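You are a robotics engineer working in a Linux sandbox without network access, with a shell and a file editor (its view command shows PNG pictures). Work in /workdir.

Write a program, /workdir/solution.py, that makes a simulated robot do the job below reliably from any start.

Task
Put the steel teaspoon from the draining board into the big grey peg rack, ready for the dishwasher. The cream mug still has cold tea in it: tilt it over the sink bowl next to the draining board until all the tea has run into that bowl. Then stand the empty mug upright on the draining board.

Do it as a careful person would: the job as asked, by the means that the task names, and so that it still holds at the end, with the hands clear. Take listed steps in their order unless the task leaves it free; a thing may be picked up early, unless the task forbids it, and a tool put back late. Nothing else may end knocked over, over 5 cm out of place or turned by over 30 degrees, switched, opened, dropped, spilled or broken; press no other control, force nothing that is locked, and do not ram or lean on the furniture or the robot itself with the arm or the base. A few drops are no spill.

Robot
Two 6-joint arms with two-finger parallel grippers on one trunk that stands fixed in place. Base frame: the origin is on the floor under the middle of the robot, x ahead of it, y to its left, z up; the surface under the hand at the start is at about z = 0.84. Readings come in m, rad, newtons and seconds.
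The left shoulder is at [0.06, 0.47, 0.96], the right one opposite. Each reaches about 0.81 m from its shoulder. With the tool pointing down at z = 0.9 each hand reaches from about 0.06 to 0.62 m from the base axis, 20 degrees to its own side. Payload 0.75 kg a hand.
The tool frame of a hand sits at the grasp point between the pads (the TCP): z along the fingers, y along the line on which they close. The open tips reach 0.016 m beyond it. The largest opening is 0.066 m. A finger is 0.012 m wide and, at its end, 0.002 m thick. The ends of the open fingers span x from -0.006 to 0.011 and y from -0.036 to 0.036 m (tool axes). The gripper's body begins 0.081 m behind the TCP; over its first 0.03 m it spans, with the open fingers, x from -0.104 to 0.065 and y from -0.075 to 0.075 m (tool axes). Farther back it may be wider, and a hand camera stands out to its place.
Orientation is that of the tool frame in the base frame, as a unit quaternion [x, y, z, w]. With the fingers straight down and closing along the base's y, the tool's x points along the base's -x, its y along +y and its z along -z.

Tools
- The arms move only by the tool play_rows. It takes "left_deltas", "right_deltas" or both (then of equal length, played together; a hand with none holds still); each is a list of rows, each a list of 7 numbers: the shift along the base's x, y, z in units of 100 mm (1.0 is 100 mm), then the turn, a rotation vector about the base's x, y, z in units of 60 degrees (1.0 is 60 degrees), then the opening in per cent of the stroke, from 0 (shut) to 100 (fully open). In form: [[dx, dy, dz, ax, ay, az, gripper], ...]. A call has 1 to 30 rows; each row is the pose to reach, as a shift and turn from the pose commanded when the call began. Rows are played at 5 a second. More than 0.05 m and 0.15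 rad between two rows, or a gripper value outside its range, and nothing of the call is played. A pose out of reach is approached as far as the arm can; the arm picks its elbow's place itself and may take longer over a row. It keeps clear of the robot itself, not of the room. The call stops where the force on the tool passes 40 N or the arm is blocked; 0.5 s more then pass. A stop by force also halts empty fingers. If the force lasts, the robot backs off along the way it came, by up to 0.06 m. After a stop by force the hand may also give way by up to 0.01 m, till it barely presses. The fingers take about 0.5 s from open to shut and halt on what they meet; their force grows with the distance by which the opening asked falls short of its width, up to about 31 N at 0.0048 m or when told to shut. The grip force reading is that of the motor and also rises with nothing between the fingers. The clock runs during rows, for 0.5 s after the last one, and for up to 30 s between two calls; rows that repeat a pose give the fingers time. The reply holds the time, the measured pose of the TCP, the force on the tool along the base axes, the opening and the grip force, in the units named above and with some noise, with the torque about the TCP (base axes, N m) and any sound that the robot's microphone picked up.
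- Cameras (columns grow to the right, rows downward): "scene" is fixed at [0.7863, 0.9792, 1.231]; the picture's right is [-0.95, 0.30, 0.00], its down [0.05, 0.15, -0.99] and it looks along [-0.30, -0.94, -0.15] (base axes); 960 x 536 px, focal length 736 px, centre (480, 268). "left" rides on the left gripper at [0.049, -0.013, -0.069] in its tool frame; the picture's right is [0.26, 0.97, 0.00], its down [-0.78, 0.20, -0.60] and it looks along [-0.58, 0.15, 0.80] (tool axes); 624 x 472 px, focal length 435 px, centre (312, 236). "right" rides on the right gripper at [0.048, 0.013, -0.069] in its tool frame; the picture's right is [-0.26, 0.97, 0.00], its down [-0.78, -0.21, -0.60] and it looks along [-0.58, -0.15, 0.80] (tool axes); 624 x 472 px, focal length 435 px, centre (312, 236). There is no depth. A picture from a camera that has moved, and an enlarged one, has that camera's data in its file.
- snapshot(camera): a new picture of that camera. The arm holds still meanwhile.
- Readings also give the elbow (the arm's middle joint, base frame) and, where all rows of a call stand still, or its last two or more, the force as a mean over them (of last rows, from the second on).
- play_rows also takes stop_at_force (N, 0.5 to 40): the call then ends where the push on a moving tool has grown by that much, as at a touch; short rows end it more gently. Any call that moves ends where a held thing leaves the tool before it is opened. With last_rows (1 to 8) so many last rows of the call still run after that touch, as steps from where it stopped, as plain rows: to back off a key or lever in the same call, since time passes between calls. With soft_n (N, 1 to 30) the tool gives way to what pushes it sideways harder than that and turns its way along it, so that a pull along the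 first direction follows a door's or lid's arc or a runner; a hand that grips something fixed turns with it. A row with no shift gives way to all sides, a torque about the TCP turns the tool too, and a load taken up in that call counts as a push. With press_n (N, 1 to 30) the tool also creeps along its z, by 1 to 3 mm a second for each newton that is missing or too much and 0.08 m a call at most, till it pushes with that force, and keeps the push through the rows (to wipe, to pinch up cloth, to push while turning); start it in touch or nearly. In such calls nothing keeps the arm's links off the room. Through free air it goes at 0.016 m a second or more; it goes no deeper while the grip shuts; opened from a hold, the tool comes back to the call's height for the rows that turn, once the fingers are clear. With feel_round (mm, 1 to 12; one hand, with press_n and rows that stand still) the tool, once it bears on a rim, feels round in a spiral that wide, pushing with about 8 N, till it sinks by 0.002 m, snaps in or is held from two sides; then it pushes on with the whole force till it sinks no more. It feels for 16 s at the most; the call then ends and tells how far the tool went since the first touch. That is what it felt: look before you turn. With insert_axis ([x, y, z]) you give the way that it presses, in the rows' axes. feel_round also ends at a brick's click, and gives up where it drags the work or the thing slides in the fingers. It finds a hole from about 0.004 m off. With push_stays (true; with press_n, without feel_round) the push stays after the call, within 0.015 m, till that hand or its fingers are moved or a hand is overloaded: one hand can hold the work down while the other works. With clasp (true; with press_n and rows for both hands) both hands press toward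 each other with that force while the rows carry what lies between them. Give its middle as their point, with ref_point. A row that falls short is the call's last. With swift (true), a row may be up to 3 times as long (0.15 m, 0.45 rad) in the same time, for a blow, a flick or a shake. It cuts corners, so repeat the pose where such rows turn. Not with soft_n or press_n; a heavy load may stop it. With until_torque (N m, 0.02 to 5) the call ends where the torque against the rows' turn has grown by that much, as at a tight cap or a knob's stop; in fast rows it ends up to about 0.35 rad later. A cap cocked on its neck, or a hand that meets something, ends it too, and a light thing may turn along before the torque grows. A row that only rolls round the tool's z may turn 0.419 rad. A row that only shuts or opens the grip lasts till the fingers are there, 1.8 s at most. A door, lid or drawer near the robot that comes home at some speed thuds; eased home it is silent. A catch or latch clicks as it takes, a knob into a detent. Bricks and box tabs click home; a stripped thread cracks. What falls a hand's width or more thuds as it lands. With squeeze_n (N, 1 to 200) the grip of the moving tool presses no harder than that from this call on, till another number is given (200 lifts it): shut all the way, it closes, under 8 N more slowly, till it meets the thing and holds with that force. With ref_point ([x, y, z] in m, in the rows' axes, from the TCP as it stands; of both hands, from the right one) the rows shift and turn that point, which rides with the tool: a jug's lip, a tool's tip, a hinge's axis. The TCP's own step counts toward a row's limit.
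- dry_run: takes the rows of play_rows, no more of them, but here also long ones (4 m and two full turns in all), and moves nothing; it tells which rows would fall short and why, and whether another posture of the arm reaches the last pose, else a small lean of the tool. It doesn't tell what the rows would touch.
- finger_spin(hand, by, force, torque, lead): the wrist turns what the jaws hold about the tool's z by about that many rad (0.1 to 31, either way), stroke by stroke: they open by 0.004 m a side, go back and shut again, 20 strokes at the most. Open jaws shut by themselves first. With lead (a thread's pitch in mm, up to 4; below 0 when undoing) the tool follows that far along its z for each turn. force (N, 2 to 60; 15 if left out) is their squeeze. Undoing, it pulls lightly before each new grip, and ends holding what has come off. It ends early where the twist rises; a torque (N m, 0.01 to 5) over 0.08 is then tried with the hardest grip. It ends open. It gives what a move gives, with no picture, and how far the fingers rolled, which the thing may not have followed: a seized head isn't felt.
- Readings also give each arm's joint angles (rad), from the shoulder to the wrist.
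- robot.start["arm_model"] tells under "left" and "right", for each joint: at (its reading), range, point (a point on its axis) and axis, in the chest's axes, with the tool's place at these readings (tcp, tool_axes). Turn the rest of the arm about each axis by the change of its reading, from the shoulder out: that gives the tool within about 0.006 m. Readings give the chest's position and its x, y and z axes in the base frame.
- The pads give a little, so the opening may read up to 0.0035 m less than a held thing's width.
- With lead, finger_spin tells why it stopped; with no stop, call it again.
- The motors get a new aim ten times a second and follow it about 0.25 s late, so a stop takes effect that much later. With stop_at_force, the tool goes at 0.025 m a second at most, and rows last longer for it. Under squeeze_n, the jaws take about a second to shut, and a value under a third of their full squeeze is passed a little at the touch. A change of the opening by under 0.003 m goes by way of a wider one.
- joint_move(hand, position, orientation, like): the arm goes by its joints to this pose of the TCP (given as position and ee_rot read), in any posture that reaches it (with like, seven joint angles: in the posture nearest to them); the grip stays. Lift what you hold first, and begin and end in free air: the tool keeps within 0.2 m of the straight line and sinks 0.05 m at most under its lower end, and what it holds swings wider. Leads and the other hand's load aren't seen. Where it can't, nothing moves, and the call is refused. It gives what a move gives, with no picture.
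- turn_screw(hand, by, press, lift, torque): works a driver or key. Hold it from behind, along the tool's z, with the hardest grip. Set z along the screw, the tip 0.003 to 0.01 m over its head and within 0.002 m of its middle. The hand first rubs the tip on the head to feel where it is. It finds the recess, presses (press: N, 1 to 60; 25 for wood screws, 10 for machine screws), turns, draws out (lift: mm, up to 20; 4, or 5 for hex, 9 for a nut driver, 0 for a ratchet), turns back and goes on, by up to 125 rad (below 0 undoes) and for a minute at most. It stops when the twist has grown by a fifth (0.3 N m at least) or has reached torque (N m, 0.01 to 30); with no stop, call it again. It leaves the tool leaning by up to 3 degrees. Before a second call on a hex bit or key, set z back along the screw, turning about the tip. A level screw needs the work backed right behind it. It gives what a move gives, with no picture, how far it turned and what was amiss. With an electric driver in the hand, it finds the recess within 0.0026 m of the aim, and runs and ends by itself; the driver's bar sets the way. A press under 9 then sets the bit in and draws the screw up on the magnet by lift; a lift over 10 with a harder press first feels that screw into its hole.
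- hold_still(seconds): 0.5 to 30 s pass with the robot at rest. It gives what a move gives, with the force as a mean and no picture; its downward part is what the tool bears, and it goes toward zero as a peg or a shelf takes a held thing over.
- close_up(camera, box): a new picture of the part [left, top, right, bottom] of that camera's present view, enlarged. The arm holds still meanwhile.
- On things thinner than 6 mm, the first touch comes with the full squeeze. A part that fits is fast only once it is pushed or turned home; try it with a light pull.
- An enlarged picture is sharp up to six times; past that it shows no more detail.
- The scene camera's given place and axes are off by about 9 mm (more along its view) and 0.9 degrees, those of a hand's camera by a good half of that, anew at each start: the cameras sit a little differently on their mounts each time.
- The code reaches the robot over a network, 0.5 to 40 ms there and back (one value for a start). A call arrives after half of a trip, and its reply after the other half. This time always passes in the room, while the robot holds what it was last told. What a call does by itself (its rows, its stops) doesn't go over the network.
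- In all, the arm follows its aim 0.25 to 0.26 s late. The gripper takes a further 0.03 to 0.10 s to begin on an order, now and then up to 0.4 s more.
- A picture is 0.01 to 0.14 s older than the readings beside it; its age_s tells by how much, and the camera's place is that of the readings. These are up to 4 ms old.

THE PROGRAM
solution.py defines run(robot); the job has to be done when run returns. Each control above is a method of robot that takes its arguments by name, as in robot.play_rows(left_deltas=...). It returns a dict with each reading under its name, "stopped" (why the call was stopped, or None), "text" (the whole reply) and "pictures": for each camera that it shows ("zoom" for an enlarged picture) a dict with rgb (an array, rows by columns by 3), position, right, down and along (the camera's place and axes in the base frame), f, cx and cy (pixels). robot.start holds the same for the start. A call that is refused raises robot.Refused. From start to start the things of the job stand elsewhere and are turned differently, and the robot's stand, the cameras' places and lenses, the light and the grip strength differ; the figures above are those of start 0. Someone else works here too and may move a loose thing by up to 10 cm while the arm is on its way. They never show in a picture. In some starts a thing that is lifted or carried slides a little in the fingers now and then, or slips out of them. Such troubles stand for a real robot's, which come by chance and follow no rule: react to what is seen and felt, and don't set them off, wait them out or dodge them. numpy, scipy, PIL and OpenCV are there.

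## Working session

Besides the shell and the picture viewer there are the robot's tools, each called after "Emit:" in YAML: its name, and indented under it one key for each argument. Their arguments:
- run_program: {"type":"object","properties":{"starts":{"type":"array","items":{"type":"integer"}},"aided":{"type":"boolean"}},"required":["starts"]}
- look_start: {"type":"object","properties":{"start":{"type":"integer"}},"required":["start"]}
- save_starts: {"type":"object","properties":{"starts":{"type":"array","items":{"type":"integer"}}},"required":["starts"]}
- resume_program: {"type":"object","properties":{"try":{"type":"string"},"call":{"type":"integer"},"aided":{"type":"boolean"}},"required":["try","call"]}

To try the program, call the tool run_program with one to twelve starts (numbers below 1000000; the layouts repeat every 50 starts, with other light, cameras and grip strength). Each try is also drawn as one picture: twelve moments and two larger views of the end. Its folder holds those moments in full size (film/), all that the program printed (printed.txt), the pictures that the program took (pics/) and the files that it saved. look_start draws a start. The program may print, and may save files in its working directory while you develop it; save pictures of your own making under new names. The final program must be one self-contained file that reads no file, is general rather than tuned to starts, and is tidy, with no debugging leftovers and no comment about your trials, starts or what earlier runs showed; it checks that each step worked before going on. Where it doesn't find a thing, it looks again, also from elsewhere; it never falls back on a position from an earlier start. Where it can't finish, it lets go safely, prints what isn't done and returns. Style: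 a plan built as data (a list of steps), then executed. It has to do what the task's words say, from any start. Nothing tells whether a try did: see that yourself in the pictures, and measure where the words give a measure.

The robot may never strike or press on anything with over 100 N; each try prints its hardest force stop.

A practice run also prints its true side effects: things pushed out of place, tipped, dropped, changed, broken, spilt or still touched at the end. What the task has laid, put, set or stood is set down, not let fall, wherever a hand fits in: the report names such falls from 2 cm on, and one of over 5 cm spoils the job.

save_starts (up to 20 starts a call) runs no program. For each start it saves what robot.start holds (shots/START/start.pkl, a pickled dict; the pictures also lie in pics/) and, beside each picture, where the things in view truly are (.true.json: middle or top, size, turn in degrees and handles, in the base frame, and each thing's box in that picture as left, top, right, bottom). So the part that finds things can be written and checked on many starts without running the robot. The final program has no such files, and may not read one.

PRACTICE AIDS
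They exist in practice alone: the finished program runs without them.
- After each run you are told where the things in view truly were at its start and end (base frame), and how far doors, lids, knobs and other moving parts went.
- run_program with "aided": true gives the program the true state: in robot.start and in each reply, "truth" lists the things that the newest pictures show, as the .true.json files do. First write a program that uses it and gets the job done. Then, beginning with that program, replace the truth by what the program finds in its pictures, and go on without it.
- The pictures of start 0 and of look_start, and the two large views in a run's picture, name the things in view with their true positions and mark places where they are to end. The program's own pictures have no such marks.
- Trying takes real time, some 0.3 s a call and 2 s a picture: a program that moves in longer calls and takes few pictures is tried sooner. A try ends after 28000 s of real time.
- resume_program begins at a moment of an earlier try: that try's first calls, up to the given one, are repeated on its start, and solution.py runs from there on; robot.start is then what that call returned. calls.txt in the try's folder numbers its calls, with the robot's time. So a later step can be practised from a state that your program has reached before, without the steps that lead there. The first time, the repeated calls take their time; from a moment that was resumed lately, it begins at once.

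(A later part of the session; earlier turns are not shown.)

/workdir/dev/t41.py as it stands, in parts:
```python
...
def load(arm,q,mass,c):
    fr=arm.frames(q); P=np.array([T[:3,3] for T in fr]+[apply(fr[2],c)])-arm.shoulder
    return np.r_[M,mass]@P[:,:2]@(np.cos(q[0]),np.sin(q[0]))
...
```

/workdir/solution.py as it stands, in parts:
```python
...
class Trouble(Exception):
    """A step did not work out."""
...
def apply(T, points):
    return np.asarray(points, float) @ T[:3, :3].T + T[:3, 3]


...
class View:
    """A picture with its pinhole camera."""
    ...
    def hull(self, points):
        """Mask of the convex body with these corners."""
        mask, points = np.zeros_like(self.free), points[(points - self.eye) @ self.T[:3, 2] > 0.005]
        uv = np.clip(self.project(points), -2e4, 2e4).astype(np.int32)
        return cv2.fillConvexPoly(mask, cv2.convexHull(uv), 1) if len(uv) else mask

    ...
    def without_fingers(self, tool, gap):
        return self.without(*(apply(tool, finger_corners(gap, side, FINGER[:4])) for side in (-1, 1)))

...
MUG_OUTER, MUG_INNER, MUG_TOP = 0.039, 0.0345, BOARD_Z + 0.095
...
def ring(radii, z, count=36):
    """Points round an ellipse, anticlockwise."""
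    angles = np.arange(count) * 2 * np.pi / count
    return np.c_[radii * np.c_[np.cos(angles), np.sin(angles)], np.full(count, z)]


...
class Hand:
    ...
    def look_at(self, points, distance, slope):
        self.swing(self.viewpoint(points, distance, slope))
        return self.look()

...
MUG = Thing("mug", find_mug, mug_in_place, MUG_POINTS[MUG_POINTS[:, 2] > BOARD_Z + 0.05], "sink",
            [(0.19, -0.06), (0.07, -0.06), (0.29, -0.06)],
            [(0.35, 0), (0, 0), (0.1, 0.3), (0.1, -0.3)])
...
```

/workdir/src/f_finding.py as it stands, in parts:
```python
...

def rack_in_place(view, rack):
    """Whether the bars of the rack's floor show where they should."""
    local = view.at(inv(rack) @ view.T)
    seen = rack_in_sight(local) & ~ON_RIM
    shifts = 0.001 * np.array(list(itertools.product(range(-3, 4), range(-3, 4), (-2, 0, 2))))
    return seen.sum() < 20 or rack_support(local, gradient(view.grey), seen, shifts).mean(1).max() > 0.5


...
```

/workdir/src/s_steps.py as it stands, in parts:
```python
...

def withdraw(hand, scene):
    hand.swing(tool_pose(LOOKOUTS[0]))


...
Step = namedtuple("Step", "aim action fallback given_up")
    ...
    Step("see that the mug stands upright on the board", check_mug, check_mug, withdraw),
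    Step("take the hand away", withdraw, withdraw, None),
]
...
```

View /workdir/dev/m1.png

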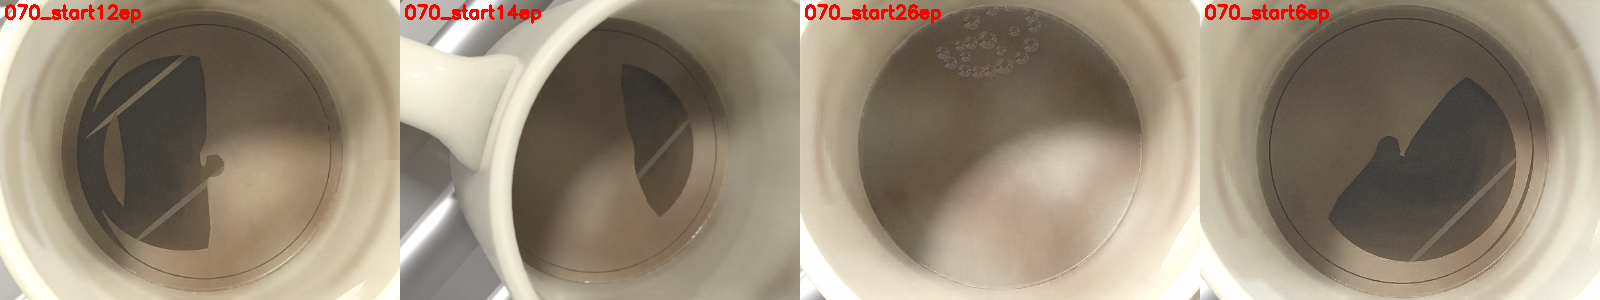

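```bash
cd /workdir && python3 - <<'EOF'
def sub(path, a, b):
    s = open(path).read()
    assert a in s, (path, a)
    open(path, 'w').write(s.replace(a, b))
sub('src/f_finding.py', '''def rack_in_place(view, rack):''', '''def shows_tea(view, mug):
    """Whether some of the mug's inside is much redder than its wall."""
    r, g, _ = cv2.GaussianBlur(view.rgb.astype(np.float32), (0, 0), 2).transpose(2, 0, 1)
    inside = view.hull(apply(mug, ring(MUG_INNER, MUG_TOP))) * view.free > 0
    wall, reddest = np.percentile(np.append(((r + 5) / (g + 5))[inside], 1), (25, 95))
    return reddest > 1.5 * wall


def rack_in_place(view, rack):''')
sub('src/s_steps.py', '''def withdraw(hand, scene):''', '''def check_tea(hand, scene):
    if shows_tea(hand.look_at(apply(scene.mug, MUG.points), 0.24, MUG.slopes[0]), scene.mug):
        raise Trouble("tea is left in it")


def withdraw(hand, scene):''')
sub('src/s_steps.py', '''    Step("take the hand away", withdraw''', '''    Step("see that the mug is empty", check_tea, fetch_mug, withdraw),
    Step("take the hand away", withdraw''')
EOF
cat > dev/t66.py <<'EOF'
exec(open('dev/load.py').read())
S=pickle.load(open('dev/mug_views.pkl','rb'))
def mk(l):
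    v=View(dict(rgb=cv2.imdecode(l['jpg'],1),right=l['T'][:3,0],down=l['T'][:3,1],along=l['T'][:3,2],position=l['T'][:3,3],f=l['f'],cx=l['centre'][0]+.5,cy=l['centre'][1]+.5))
    return v.without_fingers(l['tool'],l['gap'])
print(collections.Counter((step,bool(shows_tea(mk(l),true))) for run,step,l,true in S[::2]))
EOF
python3 dev/t66.py; cat src/[a-y]_*.py > solution.py && python3 -m py_compile solution.py
```

```text
Counter({('fetch_mug', True): 36, ('check_mug', False): 36})
```

Emit:
run_program:
  starts: [200,203,207,208,212,218,219,222,225,230,232,239]
  aided: false

```text
start 200: the program ran to its end; ended at 235 s after 133 calls; force stops 0; side effects: none; picture: runs/071_start200/film.png
truly, at the start (base frame, m): teaspoon middle [0.387, -0.077, 0.846], turned 5.0 degrees; grey peg rack top [0.624, -0.416, 0.852], turned -90.0 degrees; tea-stained mug middle [0.569, -0.076, 0.887], turned 75.0 degrees; right sink bowl middle [0.603, 0.239, 0.69], turned -90.0 degrees; draining board top [0.59, -0.35, 0.84], turned -90.0 degrees
truly, at the end (base frame, m): teaspoon middle [0.502, -0.237, 0.86], turned -2.0 degrees; grey peg rack top [0.626, -0.417, 0.852], turned -90.0 degrees; tea-stained mug middle [0.43, -0.066, 0.887], turned 100.0 degrees; right sink bowl middle [0.603, 0.239, 0.69], turned -90.0 degrees; draining board top [0.59, -0.35, 0.84], turned -90.0 degrees
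Done.

start 203: the program ran to its end; ended at 252 s after 140 calls; force stops 0; side effects: none; picture: runs/071_start203/film.png
truly, at the start (base frame, m): teaspoon middle [0.436, -0.082, 0.846], turned 2.0 degrees; grey peg rack top [0.679, -0.366, 0.852], turned -90.0 degrees; tea-stained mug middle [0.592, -0.049, 0.887], turned 164.0 degrees; right sink bowl middle [0.654, 0.289, 0.69], turned -90.0 degrees; draining board top [0.64, -0.3, 0.84], turned -90.0 degrees
truly, at the end (base frame, m): teaspoon middle [0.503, -0.255, 0.86], turned -90.0 degrees; grey peg rack top [0.679, -0.366, 0.852], turned -90.0 degrees; tea-stained mug middle [0.465, -0.036, 0.887], turned 145.0 degrees; right sink bowl middle [0.654, 0.289, 0.69], turned -90.0 degrees; draining board top [0.64, -0.3, 0.84], turned -90.0 degrees
truly, parts that move: dishwasher door turns from 0 (shut) to 90 (open) degrees: 0 at the start, 0 to 0 on the way, 0 at the end
Done.

start 207: the program ran to its end; ended at 315 s after 179 calls; force stops 0; side effects: none; picture: runs/071_start207/film.png
truly, at the start (base frame, m): teaspoon middle [0.395, 0.0, 0.846], turned -18.0 degrees; grey peg rack top [0.631, -0.366, 0.852], turned -90.0 degrees; tea-stained mug middle [0.576, -0.035, 0.887], turned -30.0 degrees; right sink bowl middle [0.603, 0.289, 0.69], turned -90.0 degrees; draining board top [0.59, -0.3, 0.84], turned -90.0 degrees
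truly, at the end (base frame, m): teaspoon middle [0.507, -0.243, 0.861], turned -90.0 degrees; grey peg rack top [0.631, -0.366, 0.852], turned -90.0 degrees; tea-stained mug middle [0.46, -0.032, 0.887], turned -2.0 degrees; right sink bowl middle [0.603, 0.289, 0.69], turned -90.0 degrees; draining board top [0.59, -0.3, 0.84], turned -90.0 degrees
Could not pick up the spoon: stopped in row 7 (right hand): the held thing left the tool; the commanded pose is now the measured one
Could not pick up the spoon: the spoon has moved
Done.

start 208: the program ran to its end; ended at 237 s after 135 calls; force stops 0; side effects: none; picture: runs/071_start208/film.png
truly, at the start (base frame, m): teaspoon middle [0.32, -0.09, 0.846], turned -90.0 degrees; grey peg rack top [0.534, -0.416, 0.852], turned -90.0 degrees; tea-stained mug middle [0.527, -0.074, 0.887], turned 48.0 degrees; right sink bowl middle [0.554, 0.239, 0.69], turned -90.0 degrees; draining board top [0.54, -0.35, 0.84], turned -90.0 degrees; grey peg rack middle [0.534, -0.416, 0.891], turned -90.0 degrees
truly, at the end (base frame, m): teaspoon middle [0.509, -0.291, 0.86], turned -90.0 degrees; grey peg rack top [0.534, -0.416, 0.852], turned -90.0 degrees; tea-stained mug middle [0.391, -0.086, 0.887], turned 43.0 degrees; right sink bowl middle [0.554, 0.239, 0.69], turned -90.0 degrees; draining board top [0.54, -0.35, 0.84], turned -90.0 degrees; grey peg rack middle [0.534, -0.416, 0.891], turned -90.0 degrees
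Done.

start 212: the program ran to its end; ended at 224 s after 123 calls; force stops 0; side effects: teaspoon was let fall 2 cm into its place; picture: runs/071_start212/film.png
truly, at the start (base frame, m): teaspoon middle [0.336, -0.124, 0.846], turned 11.0 degrees; grey peg rack top [0.581, -0.466, 0.852], turned -90.0 degrees; tea-stained mug middle [0.469, -0.127, 0.887], turned -81.0 degrees; right sink bowl middle [0.554, 0.189, 0.69], turned -90.0 degrees; draining board top [0.54, -0.4, 0.84], turned -90.0 degrees; grey peg rack middle [0.581, -0.466, 0.891], turned -90.0 degrees
truly, at the end (base frame, m): teaspoon middle [0.459, -0.294, 0.86], turned -3.0 degrees; grey peg rack top [0.582, -0.465, 0.852], turned -90.0 degrees; tea-stained mug middle [0.398, -0.137, 0.887], turned 10.0 degrees; right sink bowl middle [0.554, 0.189, 0.69], turned -90.0 degrees; draining board top [0.54, -0.4, 0.84], turned -90.0 degrees
Done.

start 218: the program ran to its end; ended at 336 s after 197 calls; force stops 0; side effects: none; picture: runs/071_start218/film.png
truly, at the start (base frame, m): teaspoon middle [0.41, -0.13, 0.846], turned 103.0 degrees; grey peg rack top [0.631, -0.466, 0.852], turned -90.0 degrees; tea-stained mug middle [0.594, -0.153, 0.887], turned 178.0 degrees; right sink bowl middle [0.604, 0.189, 0.69], turned -90.0 degrees; draining board top [0.59, -0.4, 0.84], turned -90.0 degrees
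truly, at the end (base frame, m): teaspoon middle [0.546, -0.389, 0.86], turned 99.0 degrees; grey peg rack top [0.631, -0.466, 0.852], turned -90.0 degrees; tea-stained mug middle [0.43, -0.139, 0.887], turned -163.0 degrees; right sink bowl middle [0.604, 0.189, 0.69], turned -90.0 degrees; draining board top [0.59, -0.4, 0.84], turned -90.0 degrees
Could not pick up the spoon: stopped in row 7 (right hand): the held thing left the tool; the commanded pose is now the measured one
Could not pick up the mug: the mug has slid in the fingers
Done.

start 219: the program ran to its end; ended at 227 s after 127 calls; force stops 0; side effects: none; picture: runs/071_start219/film.png
truly, at the start (base frame, m): teaspoon middle [0.33, -0.065, 0.846], turned 146.0 degrees; grey peg rack top [0.58, -0.416, 0.852], turned -90.0 degrees; tea-stained mug middle [0.56, -0.101, 0.887], turned -14.0 degrees; right sink bowl middle [0.554, 0.239, 0.69], turned -90.0 degrees
truly, at the end (base frame, m): teaspoon middle [0.502, -0.242, 0.86], turned -180.0 degrees; grey peg rack top [0.579, -0.416, 0.852], turned -90.0 degrees; tea-stained mug middle [0.387, -0.1, 0.887], turned -4.0 degrees; right sink bowl middle [0.554, 0.239, 0.69], turned -90.0 degrees; draining board top [0.54, -0.35, 0.84], turned -90.0 degrees
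Done.

start 222: the program ran to its end; ended at 575 s after 347 calls; force stops 0; side effects: none; picture: runs/071_start222/film.png
truly, at the start (base frame, m): teaspoon middle [0.414, -0.034, 0.847], turned -15.0 degrees; grey peg rack top [0.613, -0.366, 0.852], turned -90.0 degrees; tea-stained mug middle [0.573, -0.026, 0.887], turned -77.0 degrees; right sink bowl middle [0.604, 0.289, 0.69], turned -90.0 degrees; draining board top [0.59, -0.3, 0.84], turned -90.0 degrees
truly, at the end (base frame, m): teaspoon middle [0.493, -0.237, 0.86], turned -88.0 degrees; grey peg rack top [0.613, -0.366, 0.852], turned -90.0 degrees; tea-stained mug middle [0.623, 0.258, 0.595], turned 92.0 degrees; right sink bowl middle [0.604, 0.289, 0.69], turned -90.0 degrees; draining board top [0.59, -0.3, 0.84], turned -90.0 degrees
Could not lay the spoon in the rack: stopped in row 8 (right hand): the held thing left the tool; the commanded pose is now the measured one
Could not see that the spoon is in the rack: the spoon is not to be seen in the rack
Could not pour the tea into the sink: stopped in row 14 (right hand): the held thing left the tool; the commanded pose is now the measured one
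Could not get the mug within easy reach: the mug is not to be seen
Could not get the mug within easy reach: the mug is not to be seen
Could not get the mug within easy reach: the mug is not to be seen
Could not get the mug within easy reach: the mug is not to be seen
Could not get the mug within easy reach: the mug is not to be seen
Could not get the mug within easy reach: the mug is not to be seen
Not done: get the mug within easy reach; pick up the mug; pour the tea into the sink; stand the mug on the draining board; see that the mug stands upright on the board; see that the mug is empty

start 225: the program ran to its end; ended at 230 s after 120 calls; force stops 0; side effects: none; picture: runs/071_start225/film.png
truly, at the start (base frame, m): teaspoon middle [0.345, -0.03, 0.846], turned 90.0 degrees; grey peg rack top [0.553, -0.366, 0.852], turned -90.0 degrees; tea-stained mug middle [0.456, -0.04, 0.887], turned -83.0 degrees; right sink bowl middle [0.554, 0.289, 0.69], turned -90.0 degrees; draining board top [0.54, -0.3, 0.84], turned -90.0 degrees; dishwasher power key middle [0.261, -0.227, 0.776], slid to -0.0 (shut 0.0, open 0.002); grey peg rack middle [0.553, -0.366, 0.891], turned -90.0 degrees
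truly, at the end (base frame, m): teaspoon middle [0.483, -0.189, 0.86], turned 0.0 degrees; grey peg rack top [0.554, -0.366, 0.852], turned -90.0 degrees; tea-stained mug middle [0.376, -0.051, 0.887], turned -160.0 degrees; right sink bowl middle [0.554, 0.289, 0.69], turned -90.0 degrees; draining board top [0.54, -0.3, 0.84], turned -90.0 degrees; dishwasher power key middle [0.261, -0.227, 0.776], slid to -0.0 (shut 0.0, open 0.002); grey peg rack middle [0.554, -0.366, 0.891], turned -90.0 degrees
truly, parts that move: dishwasher power key slides from 0 (shut) to 2 (open) mm: -0 at the start, -0 to -0 on the way, -0 at the end
Done.

start 230: the program ran to its end; ended at 277 s after 161 calls; force stops 0; side effects: none; picture: runs/071_start230/film.png
truly, at the start (base frame, m): teaspoon middle [0.382, -0.006, 0.845], turned 25.0 degrees; grey peg rack top [0.605, -0.357, 0.852], turned 179.0 degrees; tea-stained mug middle [0.544, -0.027, 0.887], turned 17.0 degrees; right sink bowl middle [0.603, 0.289, 0.69], turned -90.0 degrees; draining board top [0.59, -0.3, 0.84], turned -90.0 degrees; grey peg rack middle [0.605, -0.357, 0.891], turned 179.0 degrees
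truly, at the end (base frame, m): teaspoon middle [0.484, -0.231, 0.86], turned -3.0 degrees; grey peg rack top [0.605, -0.357, 0.852], turned 179.0 degrees; tea-stained mug middle [0.433, -0.028, 0.887], turned 44.0 degrees; right sink bowl middle [0.603, 0.289, 0.69], turned -90.0 degrees; draining board top [0.59, -0.3, 0.84], turned -90.0 degrees; grey peg rack middle [0.605, -0.357, 0.891], turned 179.0 degrees
Done.

start 232: the program ran to its end; ended at 230 s after 132 calls; force stops 0; side effects: none; picture: runs/071_start232/film.png
truly, at the start (base frame, m): teaspoon middle [0.339, -0.118, 0.846], turned 176.0 degrees; grey peg rack top [0.584, -0.416, 0.852], turned -90.0 degrees; tea-stained mug middle [0.504, -0.059, 0.887], turned -8.0 degrees; right sink bowl middle [0.554, 0.239, 0.69], turned -90.0 degrees
truly, at the end (base frame, m): teaspoon middle [0.507, -0.242, 0.86], turned -179.0 degrees; grey peg rack top [0.584, -0.416, 0.852], turned -90.0 degrees; tea-stained mug middle [0.404, -0.102, 0.887], turned -1.0 degrees; right sink bowl middle [0.554, 0.239, 0.69], turned -90.0 degrees; draining board top [0.54, -0.35, 0.84], turned -90.0 degrees
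Done.

start 239: the program ran to its end; ended at 226 s after 127 calls; force stops 0; side effects: none; picture: runs/071_start239/film.png
truly, at the start (base frame, m): teaspoon middle [0.34, -0.09, 0.846], turned -90.0 degrees; grey peg rack top [0.554, -0.416, 0.852], turned -90.0 degrees; tea-stained mug middle [0.445, -0.08, 0.887], turned -6.0 degrees; right sink bowl middle [0.554, 0.239, 0.69], turned -90.0 degrees; draining board top [0.54, -0.35, 0.84], turned -90.0 degrees; grey peg rack middle [0.554, -0.416, 0.891], turned -90.0 degrees
truly, at the end (base frame, m): teaspoon middle [0.527, -0.309, 0.86], turned -91.0 degrees; grey peg rack top [0.554, -0.416, 0.852], turned -90.0 degrees; tea-stained mug middle [0.396, -0.099, 0.887], turned 2.0 degrees; right sink bowl middle [0.554, 0.239, 0.69], turned -90.0 degrees; draining board top [0.54, -0.35, 0.84], turned -90.0 degrees; grey peg rack middle [0.554, -0.416, 0.891], turned -90.0 degrees
Done.
```

```bash
cd /workdir; ls; wc -l solution.py src/*.py; cat src/[a-y]_*.py | diff - solution.py && echo same; ls runs | tail -15
```

```text
__pycache__
dev
pics
runs
shots
solution.py
src
start0
  1563 solution.py
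   179 src/a_geometry.py
   139 src/b_pictures.py
   118 src/c_rack.py
    76 src/d_shapes.py
   215 src/f_finding.py
   240 src/h_hand.py
   244 src/k_planning.py
    83 src/m_survey.py
   269 src/s_steps.py
  3126 total
same
070_start14
070_start26
070_start6
071_start200
071_start203
071_start207
071_start208
071_start212
071_start218
071_start219
071_start222
071_start225
071_start230
071_start232
071_start239
```

```bash
cd /workdir; cat src/s_steps.py
```

```text
# ---------------------------------------------------------------- the steps

SPOON_RELEASE_OPENING = 0.016
SPOON_SQUEEZE = 5  # N; a hard pinch would shoot a slipping spoon away


def park_left_hand(hand, scene):
    here = reading(hand.reply, "left")
    if here[1, 3] < 0.4:
        poses = line(here, pose((0.31, 0.47, max(here[2, 3], 1.15)), here[:3, :3]), 0.03)
        hand.note(hand.robot.play_rows(left_deltas=[row(difference(T, here), STROKE) for T in poses]))
    if hand.reply["left_position"][1] < 0.4:
        raise Trouble("the left hand is still in the way")


def calibrate(hand, scene):
    sightings, rack = [], None

    def sight(T):
        hand.swing(T)
        view = hand.look()
        seen = sight_rack(view, rack)
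        if seen is not None:
            sightings.append((hand.joints, view.given, seen))
        return seen is not None

    if not any(sight(tool_pose(spot)) for spot in LOOKOUTS):
        raise Trouble("the rack is not to be seen")
    rack, misfit = hand.calibrate(sightings)
    for angles in CALIBRATION_VIEWS:
        T = hand.facing(rack_corner(rack), 0.27, *rad(angles))
        if (misfit < 2).sum() < 7 and hand.slack(T) > 0.03 and sight(T):
            rack, misfit = hand.calibrate(sightings)
    if (misfit < 2).sum() < 5 or misfit[-2:].min() > 2:
        raise Trouble("the pictures of the rack disagree")
    scene.rack = rack


def locate_sink(hand, scene):
    locate(hand, scene, SINK)


def locate_rack(hand, scene):
    for slope in ((0.2, 0), (0, 0), (0.3, -0.3), (0.4, 0.2)):
        view = hand.look_at(rack_corner(scene.rack) + ring(0.06, 0, 12), 0.28, slope)
        if rack_in_place(view, scene.rack):
            return
        if (seen := sight_rack(view)) is not None:
            T = view.T @ inv(seen)
            scene.rack = flat(*apply(T, RACK_FLOOR * UP)[:2], yaw_of(T))
    raise Trouble("the rack is not to be seen")


def pinch(hand, narrowest, widest):
    """Shut the fingers on a thing of about this thickness."""
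    hand.grip(0, 6)
    if not narrowest < hand.gap < widest:
        raise Trouble(f"the fingers shut to {1000 * hand.gap:.1f} mm")


def pick_up_spoon(hand, scene):
    locate(hand, scene, MUG)
    locate(hand, scene, SPOON)
    T = spoon_grasp(hand, scene)
    hand.swing(lifted(T, HOVER))
    hand.grip(SPOON_OPENING, 2)
    hand.slide(lifted(T, 0.018))
    hand.settle(lifted(T, 0.018))
    confirm(hand, scene, SPOON)
    hand.slide(lifted(T, 0.006), 0.004)
    hand.touch_down(lifted(T, -0.012))
    if hand.tool[2, 3] > T[2, 3] + 0.006:
        raise Trouble("the fingers did not get down to the board")
    for opening in (0.012, 0.007):
        hand.grip(opening, 3)
        if hand.gap > opening + 0.002:  # a fingertip has caught on an edge of the board
            hand.follow([lifted(T, 0.002)] * 3)
            hand.touch_down(lifted(T, -0.012))
    pinch(hand, EMPTY_GAP, 0.012)
    hand.grip(0, 3, SPOON_SQUEEZE)
    scene.spoon_in_hand, scene.put_back = inv(T) @ scene.spoon, put_spoon_back
    room = distance_to_rack(apply(scene.spoon, SPOON_POINTS), scene.rack)
    aside = scene.rack[:3, 1] * np.clip(0.015 - room, 0, 0.008)
    hand.slide(shift(*aside) @ lifted(T, 0.03), 0.006)
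    hand.slide(shift(*aside) @ lifted(T, HOVER))


def rack_spoon(hand, scene):
    T = spoon_release(hand, scene)
    hand.swing(lifted(T, HOVER))
    if not rack_in_place(hand.look().without(apply(hand.tool @ scene.spoon_in_hand, SPOON_POINTS)), scene.rack):
        raise Trouble("the rack has moved")
    for height, tolerance in ((0.068, 0.004), (0.02, 0.001)):
        hand.slide(lifted(T, height), 0.008)
        hand.settle(lifted(T, height), tolerance)
    hand.slide(T, 0.003)
    release(hand, scene, SPOON_RELEASE_OPENING)


def put_spoon_back(hand, scene):
    T = scene.spoon @ inv(scene.spoon_in_hand)
    hand.rise()
    hand.swing(lifted(T, HOVER))
    hand.slide(lifted(T, 0.015))
    hand.touch_down(lifted(T, -0.012))
    release(hand, scene, SPOON_RELEASE_OPENING)


def check_spoon(hand, scene):
    spots = [(-0.125, 0.1), (-0.125, 0.0), (-0.03, 0.12), (-0.03, 0.0)]
    spots.insert(0, apply(inv(scene.rack) @ hand.target @ scene.spoon_in_hand, BOARD_Z * UP)[:2])
    for spot in spots:
        area = ring(0.07, RACK_FLOOR, 12) + (*np.clip(spot, -0.15, 0.15), 0)
        if find_racked_spoon([hand.look_at(apply(scene.rack, area), 0.26, (0, 0))], scene)[1] >= 1:
            return
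    raise Trouble("the spoon is not to be seen in the rack")


def pinch_mug(hand, scene, rim):
    T, hover = scene.mug @ rim.tool, scene.mug @ rim.hover
    hand.swing(hover)
    hand.grip(MUG_OPENING, 2)
    hand.settle(lifted(hover, -0.01))
    confirm(hand, scene, MUG)
    hand.slide(lifted(hover, -0.026), 0.006)
    confirm(hand, scene, MUG)
    hand.slide(T, 0.006)
    hand.settle(T)
    if np.linalg.norm(difference(hand.tool, T)[3:]) > 0.007:
        raise Trouble("the fingers did not get astride the mug's rim")
    pinch(hand, 0.002, 0.011)


def glide_mug(hand, scene):
    """Slide the mug to the board's near end, where the arm is strongest."""
    rim, path = plan_glide(hand, scene)
    pinch_mug(hand, scene, rim)
    hand.follow(path + path[-1:], stops=2)
    scene.mug, scene.glides = lifted(path[-1], -0.002) @ inv(rim.tool), scene.glides + 1
    release(hand, scene, MUG_OPENING)


def fetch_mug(hand, scene):
    for _ in range(4):
        locate(hand, scene, MUG)
        if stands_on_board(scene) and (inv(scene.sink) @ scene.mug)[0, 3] < 0.1 + 0.03 * scene.glides:
            scene.pour = plan_pour(hand, scene)
            if scene.pour.cost < 6 + 18 * scene.glides:
                return
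        glide_mug(hand, scene)
    raise Trouble("no way to hold the mug for pouring")


def pick_up_mug(hand, scene):
    carrier = scene.pour.carrier
    pinch_mug(hand, scene, carrier.pinch)
    hand.load, scene.put_back = carrier.load, stand_mug
    hand.follow(line(hand.target, carrier.raised(), 0.005) + [carrier.raised()] * 2)
    if find_slide(hand.look(), hand.tool @ inv(carrier.pinch.tool)) > 0.012:
        raise Trouble("the mug has slid in the fingers")


def pour_tea(hand, scene):
    _, carrier, way, tipping = scene.pour
    hand.follow(way + tipping + tipping[-1:] * 15, stops=2)
    if carrier.attitude(hand.tool)[1] < POUR_END - rad(10):
        raise Trouble("the mug did not tip far enough")
    hand.load = hand.load._replace(mass=MUG_MASS)


def stand_mug(hand, scene):
    _, carrier, _, tipping = scene.pour
    slide = max(find_slide(hand.look(), hand.tool @ inv(carrier.pinch.tool)), 0)
    tilt = carrier.attitude(hand.target)[1]
    path = [T for T in tipping[::2] if carrier.attitude(T)[1] < tilt][::-1] or [hand.target]
    carrier = Carrier(hand, scene, carrier.pinch._replace(tool=lifted(carrier.pinch.tool, slide)), hand.load.mass)
    above = carrier.raised()
    if tilt > rad(3):
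        hand.follow(path + carrier.way(path[-1], above)[1], stops=2)
        hand.settle(above)
    if not hand.touch_down(lifted(hand.target, -CARRY_HEIGHT - slide - 0.022)):
        raise Trouble("the mug does not come to stand")
    release(hand, scene, MUG_OPENING)


def check_mug(hand, scene):
    for _ in range(3):
        locate(hand, scene, MUG)
        if stands_on_board(scene):
            return
        glide_mug(hand, scene)
    raise Trouble("the mug does not stand wholly on the draining board")


def check_tea(hand, scene):
    if shows_tea(hand.look_at(apply(scene.mug, MUG.points), 0.24, MUG.slopes[0]), scene.mug):
        raise Trouble("tea is left in it")


def withdraw(hand, scene):
    hand.swing(tool_pose(LOOKOUTS[0]))


def release(hand, scene, opening):
    """Open the fingers this far, then lift the hand clear."""
    hand.grip(opening, 5)
    hand.load, scene.put_back = NO_LOAD, None
    hand.rise()
    hand.trim = np.zeros(6)
    hand.grip(STROKE, 2)


def let_go(hand, scene):
    """Set down what is held and lift the hand clear. False where that cannot be done."""
    for _ in range(TRIES):
        try:
            if hand.holding and scene.put_back:
                scene.put_back(hand, scene)
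            else:
                release(hand, scene, max(hand.opening, SPOON_OPENING))
            return True
        except (Trouble, hand.robot.Refused) as trouble:
            print(f"Could not draw the hand clear: {trouble}")
    return False


# ---------------------------------------------------------------- the plan

# After trouble in a step, the robot lets go and takes the plan up again at the step's fallback.
# When a step has used up its tries, the robot gives up and goes on at the step named last.
Step = namedtuple("Step", "aim action fallback given_up")
PLAN = [
    Step("move the left hand aside", park_left_hand, park_left_hand, None),
    Step("calibrate on the rack", calibrate, calibrate, None),
    Step("find the sink", locate_sink, calibrate, withdraw),
    Step("find the rack", locate_rack, calibrate, withdraw),
    Step("pick up the spoon", pick_up_spoon, locate_rack, fetch_mug),
    Step("lay the spoon in the rack", rack_spoon, check_spoon, fetch_mug),
    Step("see that the spoon is in the rack", check_spoon, locate_rack, fetch_mug),
    Step("get the mug within easy reach", fetch_mug, fetch_mug, withdraw),
    Step("pick up the mug", pick_up_mug, fetch_mug, withdraw),
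    Step("pour the tea into the sink", pour_tea, fetch_mug, withdraw),
    Step("stand the mug on the draining board", stand_mug, check_mug, withdraw),
    Step("see that the mug stands upright on the board", check_mug, check_mug, withdraw),
    Step("see that the mug is empty", check_tea, fetch_mug, withdraw),
    Step("take the hand away", withdraw, withdraw, None),
]
TRIES = 6


def run(robot):
    hand, scene = Hand(robot), Scene()
    actions, failures = [step.action for step in PLAN] + [None], collections.Counter()
    index, undone = 0, []
    while index < len(PLAN):
        step = PLAN[index]
        try:
            step.action(hand, scene)
            index += 1
        except (Trouble, robot.Refused) as trouble:
            print(f"Could not {step.aim}: {trouble}")
            failures[step] += 1
            clear = let_go(hand, scene)
            if clear and failures[step] < TRIES:
                index = actions.index(step.fallback)
            else:
                onward = actions.index(step.given_up if clear else None)
                undone, index = undone + PLAN[index:onward], onward
    print("Not done: " + "; ".join(step.aim for step in undone) if undone else "Done.")
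```

```bash
cd /workdir; ls runs/071_start222 runs/071_start222/film; cat runs/071_start222/printed.txt; tail -40 runs/071_start222/calls.txt | cut -c1-220
```

```text
runs/071_start222:
calls.txt
film
film.png
pics
printed.txt
solution.py

runs/071_start222/film:
00_0s.png
01_26s.png
02_58s.png
03_83s.png
04_109s.png
05_138s.png
06_186s.png
07_232s.png
08_288s.png
09_360s.png
10_483s.png
11_575s.png
Could not lay the spoon in the rack: stopped in row 8 (right hand): the held thing left the tool; the commanded pose is now the measured one
Could not see that the spoon is in the rack: the spoon is not to be seen in the rack
Could not pour the tea into the sink: stopped in row 14 (right hand): the held thing left the tool; the commanded pose is now the measured one
Could not get the mug within easy reach: the mug is not to be seen
Could not get the mug within easy reach: the mug is not to be seen
Could not get the mug within easy reach: the mug is not to be seen
Could not get the mug within easy reach: the mug is not to be seen
Could not get the mug within easy reach: the mug is not to be seen
Could not get the mug within easy reach: the mug is not to be seen
Not done: get the mug within easy reach; pick up the mug; pour the tea into the sink; stand the mug on the draining board; see that the mug stands upright on the board; see that the mug is empty
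308 506.8 s play_rows
309 506.8 s snapshot
310 509.7 s play_rows
311 509.7 s snapshot
312 512.2 s play_rows
313 512.2 s snapshot
314 513.8 s play_rows
315 514.5 s play_rows
316 515.5 s play_rows
317 517.7 s play_rows
318 517.7 s snapshot
319 521.9 s play_rows
320 522.0 s snapshot
321 524.8 s play_rows
322 524.8 s snapshot
323 531.5 s play_rows
324 532.8 s play_rows
325 532.8 s snapshot
326 535.3 s play_rows
327 535.3 s snapshot
328 537.8 s play_rows
329 537.8 s snapshot
330 544.5 s play_rows
331 546.6 s play_rows
332 546.6 s snapshot
333 549.3 s play_rows
334 549.3 s snapshot
335 552.3 s play_rows
336 552.4 s snapshot
337 555.6 s play_rows
338 555.6 s snapshot
339 558.5 s play_rows
340 558.5 s snapshot
341 561.0 s play_rows
342 561.0 s snapshot
343 562.6 s play_rows
344 563.3 s play_rows
345 564.2 s play_rows
346 570.8 s play_rows
347 574.7 s play_rows
```

```bash
cd /workdir; cat src/k_planning.py
```

```text
# ---------------------------------------------------------------- choosing grasps and paths

SPOON_OPENING, MUG_OPENING = 0.024, 0.024
RIM_CHORD, RIM_MIDDLE = 0.028, 0.036
CARRY_DEPTH, GLIDE_DEPTH = 0.06, 0.03  # how far the fingers go into the mug
HOVER = 0.125  # how far above the spoon the fingers clear the rack and the mug
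FINGERS_IN_RACK = 0.017  # how near to its floor the pegs let the fingertips come
CARRY_HEIGHT = 0.022
POUR_START, POUR_END = rad(56), rad(115)  # no tea runs yet; all of it runs out
POUR_HEIGHT, THROW = BOARD_Z + 0.077, 0.03  # the lip's height; how far the stream carries
POUR_SPOTS = [(0.045, 0.045), (0.055, 0.055), (0.07, 0.07), (0.09, 0.09), (0.09, 0.055), (0.055, 0.09)]  # in the sink
FOREARM_RADIUS = 0.042

Pinch = namedtuple("Pinch", "tool frame side lean depth hover")
Pour = namedtuple("Pour", "cost carrier way tipping")


def shortfall(value, wanted):
    return max(1 - value / wanted, 0) ** 2


def stretch(bend):
    """The cost of carrying a load with the elbow bent by only so much."""
    return 25 * shortfall(bend, STRETCHED)


def spoon_grasp(hand, scene):
    """The pinch of the spoon's handle that keeps clearest of the rack and the mug."""
    options = []
    for along, lean, tilt, roll in itertools.product(
            (-0.04, -0.022, -0.013, -0.004), range(-35, 36, 10), range(-32, 33, 4), (0, np.pi)):
        T = (scene.spoon @ shift(along) @ turn("x", rad(tilt)) @ turn("y", rad(lean)) @ DOWN
             @ turn("z", roll) @ TIPS)
        T = lifted(T, BOARD_Z - apply(T, finger_points(SPOON_OPENING))[:, 2].min())
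        if min(hand.slack(T), hand.slack(lifted(T, HOVER))) < 0.06:
            continue
        points = apply(T, hand_points(SPOON_OPENING))
        room = min(distance_to_rack(points, scene.rack), distance_to_mug(points, scene.mug))
        if room > 0.002:
            cost = (12 * shortfall(room, 0.015) + (tilt / 8) ** 2 + ((lean + 17) / 20) ** 2
                    + ((along + 0.004) / 0.02) ** 2 + 0.1 * (roll > 0) + stretch(hand.bend(lifted(T, HOVER))) / 5)
            options.append((cost, T))
    if not options:
        raise Trouble("no room to grasp the spoon")
    return min(options, key=first)[1]


def spoon_release(hand, scene):
    """Where to let go: the fingers upright between four pegs, the spoon along a lane and as low as can be."""
    held, options = scene.spoon_in_hand, []
    hanging = -apply(DOWN @ TIPS @ held, SPOON_POINTS)[:, 2].min()
    cells = np.arange(-3.5, 4) * PEG_PITCH
    for x, y, yaw in itertools.product(cells[:4], cells[3:], np.arange(4) * np.pi / 2):
        T = tool_pose((x, y, RACK_FLOOR + max(hanging, FINGERS_IN_RACK)), yaw) @ TIPS
        inside = np.abs(apply(T @ held, SPOON_POINTS)[:, :2]).max() < LAST_PEG - 0.01
        T = scene.rack @ T
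        if inside and min(hand.slack(T), hand.slack(lifted(T, HOVER))) > 0.3:
            way = np.abs(hand.joints_for(T) - hand.goal)
            options.append((way @ (2, 2, 2, 0.5, 0.5, 0.3) + stretch(hand.bend(lifted(T, HOVER))), T))
    if not options:
        raise Trouble("no place in the rack is in reach")
    return min(options, key=first)[1]


def rim_pinch(lean, heading, side, roll, deepest):
    """A pinch of the mug's rim, with its poses in the mug's frame.

    A leaning finger spans a chord of the mug, so the more it leans, the less deep it goes.
    """
    width, frame = 2 * FINGER[0, 1], turn("z", heading)
    depth = min((RIM_CHORD - width * np.cos(lean)) / max(np.tan(lean), 1e-3), deepest)
    tips = depth * np.tan(lean) / 2, side * RIM_MIDDLE, MUG_TOP - depth + width / 2 * np.sin(lean)
    tool = frame @ tool_pose(tips, 0, lean, roll) @ TIPS
    return Pinch(tool, frame, side, lean, depth, lifted(tool, depth + 0.02))


def mug_pinches(hand, scene, leans, deepest):
    """The pinches that the hand can get to, best first, each with its cost and its kind."""
    options = []
    for lean, heading, side, roll in itertools.product(leans, range(0, 360, 10), (-1, 1), (0, np.pi)):
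        pinch = rim_pinch(rad(lean), rad(heading), side, roll, deepest)
        T = scene.mug @ pinch.tool
        slack = min(hand.slack(T), hand.slack(scene.mug @ pinch.hover))
        if slack < 0.04:
            continue
        points = apply(T, hand_points(MUG_OPENING))
        room = min(distance_to_rack(points, scene.rack),
                   box_distance(apply(inv(scene.mug), points), *MUG_HANDLE).min())
        if room > 0.004:
            cost = 6 * shortfall(room, 0.014) + (lean / 25) ** 2 + shortfall(slack, 0.3) + stretch(hand.bend(T))
            options.append((cost, (lean, side, roll), pinch))
    return sorted(options, key=first)


class Carrier:
    """Paths for the held mug, as lists of tool poses. The tea runs over the lip opposite the fingers."""

    def __init__(self, hand, scene, pinch, mass=MUG_MASS + TEA_MASS):
        self.hand, self.arm, self.scene, self.pinch = hand, hand.arm, scene, pinch
        self.grip = shift(0, pinch.side * MUG_OUTER, -MUG_TOP) @ inv(pinch.frame) @ pinch.tool
        self.points = np.r_[hand_points(MUG_OPENING)[::3], apply(inv(pinch.tool), MUG_POINTS)]
        self.load = Load(mass, apply(inv(pinch.tool), MUG_CENTRE))
        self.to_wrist = shift(z=-hand.arm.hand)

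    def tool(self, lip, heading, tilt):
        return shift(*lip) @ turn("z", heading) @ turn("x", self.pinch.side * tilt) @ self.grip

    def attitude(self, T):
        """The mug's heading and tilt."""
        lip = T @ inv(self.grip)
        return np.array([yaw_of(lip), np.arctan2(self.pinch.side * lip[2, 1], lip[2, 2])])

    def wrist(self, T):
        return (T @ self.to_wrist)[:3, 3]

    def by_elbow(self, T, height):
        """The pose that the elbow alone reaches from T, the wrist at this height and the tool unturned."""
        q = self.hand.joints_for(T)
        elbow, wrist = self.arm.places(q, NO_LOAD)[:2, 2]
        slopes = np.arccos(np.clip((wrist - elbow + np.array([0, height - self.wrist(T)[2]])) / self.arm.fore, -1, 1))
        q[2] += slopes[1] - slopes[0]
        return shift(*self.wrist(self.hand.pose_at(q)) - self.wrist(T)) @ T

    def raised(self):
        """The tool's pose with the mug just above its place on the board."""
        T = self.scene.mug @ self.pinch.tool
        return self.by_elbow(T, self.wrist(T)[2] + CARRY_HEIGHT)

    def strain(self, poses, room):
        """The cost of a path; infinite where it is out of reach or leaves less than this room."""
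        joints = np.array([self.hand.joints_for(T) for T in poses])
        slack = min(map(self.arm.slack, joints))
        if slack < 0.03 or np.abs(np.diff(joints, axis=0)).max() > 0.7:
            return np.inf
        places = np.array([self.arm.places(q, self.load) for q in joints])
        forearm = np.linspace(places[:, 0], places[:, 1], 12).reshape(-1, 3)
        for points, radius in ((np.concatenate([apply(T, self.points) for T in poses]), 0),
                               (forearm, FOREARM_RADIUS)):
            if distance_to_rack(points, self.scene.rack) < room + radius:
                return np.inf
            if self.load.mass and points[:, 2].min() - BOARD_Z < room + radius:
                return np.inf
        moments = self.arm.levers(places[1:]) @ (*ARM_MASSES, self.load.mass)
        effort = 300 * np.maximum(-np.diff(joints[:, 1]), 0) @ np.exp((moments - self.hand.strength) / 0.02)
        return effort + stretch(min(map(self.arm.bend, joints))) + shortfall(slack, 0.3)

    def leg(self, A, B, angle, powers):
        """Poses on which the wrist goes straight; a higher power puts off moving, turning or tilting."""
        (heading, tilt), last_tilt = self.attitude(A), self.attitude(B)[1]
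        start, step = self.wrist(A), self.wrist(B) - self.wrist(A)
        count = max(np.linalg.norm(step) / 0.015, abs(angle) / 0.08, abs(last_tilt - tilt) / 0.07)
        poses = []
        for moved, turned, tilted in np.linspace(0, 1, int(count) + 3)[:, None] ** powers:
            T = self.tool((0, 0, 0), heading + turned * angle, tilt + tilted * (last_tilt - tilt))
            T = shift(*start + moved * step - self.wrist(T)) @ T
            poses.append(lifted(T, max(BOARD_Z + CARRY_HEIGHT - 0.002 - apply(T, self.points)[:, 2].min(), 0)))
        return poses

    def way(self, A, B):
        """The cost and the poses of a low way from A to B."""
        late = 2 if self.attitude(A)[1] < self.attitude(B)[1] else 0.7
        angle = wrapped(self.attitude(B)[0] - self.attitude(A)[0])
        ways = [self.leg(A, B, angle, np.array(powers))
                for powers in ((1, 1, late), (1, 2, late), (2, 1, 1), (1, 1, 1))]
        return min(((self.strain(poses, 0.005) + 0.04 * len(poses), poses) for poses in ways), key=first)

    def lip(self, T):
        return (T @ inv(self.grip))[:3, 3]

    def tipping(self, start, floor, step):
        """Poses that tip the mug while the shoulder rests.

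        The elbow keeps the lip low, though the wrist above a floor; the waist keeps it on its bearing.
        """
        poses, (heading, _) = [], self.attitude(start)
        for tilt in np.linspace(POUR_START, POUR_END, int((POUR_END - POUR_START) / step) + 2):
            T = self.tool(POUR_HEIGHT * UP, heading, tilt)
            T = self.by_elbow(shift(*self.wrist(start) - self.wrist(T)) @ T, max(self.wrist(T)[2], floor))
            drift = self.arm.bearing(self.lip(T)) - self.arm.bearing(self.lip(start))
            poses.append(swung(T, self.arm.shoulder, -drift))
        return poses

    def pours(self):
        """Ways to tip the mug over the sink, best first: the cost, the first pose and the wrist's floor."""
        options = []
        for spot, heading in itertools.product(POUR_SPOTS, rad(np.arange(0, 360, 15))):
            start = self.tool(apply(self.scene.sink, (*spot, POUR_HEIGHT)), heading, POUR_START)
            if self.hand.slack(start) < 0.05:
                continue
            throw = apply(turn("z", heading), (0, -self.pinch.side * THROW, 0))
            for floor in BOARD_Z + np.array([0.085, 0.125, 0.165, 0.19]):
                poses = self.tipping(start, floor, 0.2)
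                lips = np.array([self.lip(T) for T in poses[1:]])
                inside = -distance_to_sink(np.r_[lips, lips + throw], self.scene.sink).max()
                cost = self.strain(poses, 0.018) if inside > 0.025 else np.inf
                if cost < np.inf:
                    options.append((cost + 10 * shortfall(inside, 0.08) + 12 * (lips[:, 2].mean() - POUR_HEIGHT),
                                    start, floor))
        return sorted(options, key=first)


def plan_pour(hand, scene):
    """The best pinch for pouring, with the way to the sink and the poses that tip the mug."""
    pours, options = {}, []
    for cost, kind, pinch in mug_pinches(hand, scene, range(0, 26, 5), CARRY_DEPTH):
        if kind not in pours:
            pours[kind] = Carrier(hand, scene, pinch).pours()
        here, cost = hand.joints_for(scene.mug @ pinch.tool), cost + (CARRY_DEPTH - pinch.depth) / 0.005
        options += [(cost + more + 0.3 * np.abs(hand.joints_for(start) - here).sum(), pinch, start, floor)
                    for more, start, floor in pours[kind][:10]]
    best = Pour(np.inf, None, None, None)
    for cost, pinch, start, floor in sorted(options, key=first)[:150]:
        if cost + 1.5 >= best.cost:
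            break
        full, empty = Carrier(hand, scene, pinch), Carrier(hand, scene, pinch, MUG_MASS)
        more, way = full.way(full.raised(), start)
        if cost + more < best.cost:
            more += empty.way(start, empty.raised())[0]
            best = min(best, Pour(cost + more, full, way, full.tipping(start, floor, rad(2.5))), key=first)
    return best


def plan_glide(hand, scene):
    """The best pinch and path for sliding the mug to the board's near end, its handle clear of the rack."""
    spots = itertools.product((0.07, 0.085, 0.11, 0.15), (0.075, 0.082, 0.09), rad(np.arange(0, 360, 15)))
    places = [(20 * (x - y) + 4 * max(abs(wrapped(yaw - rad(90))) - rad(90), 0) ** 2, scene.sink @ flat(x, -y, yaw))
              for x, y, yaw in spots]
    best = np.inf, None, None
    for tried, (cost, _, pinch) in enumerate(mug_pinches(hand, scene, range(10, 61, 5), GLIDE_DEPTH)[:60]):
        if tried > 12 and best[0] < cost + 4:
            break
        carrier, options = Carrier(hand, scene, pinch, 0), []
        for more, place in places:
            if min(hand.slack(place @ pinch.tool), hand.slack(place @ pinch.hover)) > 0.06:
                room = distance_to_rack(apply(place @ pinch.tool, carrier.points), scene.rack)
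                angle = abs(wrapped(yaw_of(place) - yaw_of(scene.mug)))
                options += [(cost + more + 8 * shortfall(room, 0.025) + 0.3 * angle, place)] * int(room > 0.004)
        for total, place in sorted(options, key=first)[:12]:
            if total < best[0]:
                poses = [lifted(mug @ pinch.tool, 0.002) for mug in [scene.mug, *line(scene.mug, place, 0.008)]]
                best = min(best, (total + carrier.strain(poses, 0.003), pinch, poses), key=first)
    if best[0] == np.inf:
        raise Trouble("the mug is out of reach")
    return best[1:]
```

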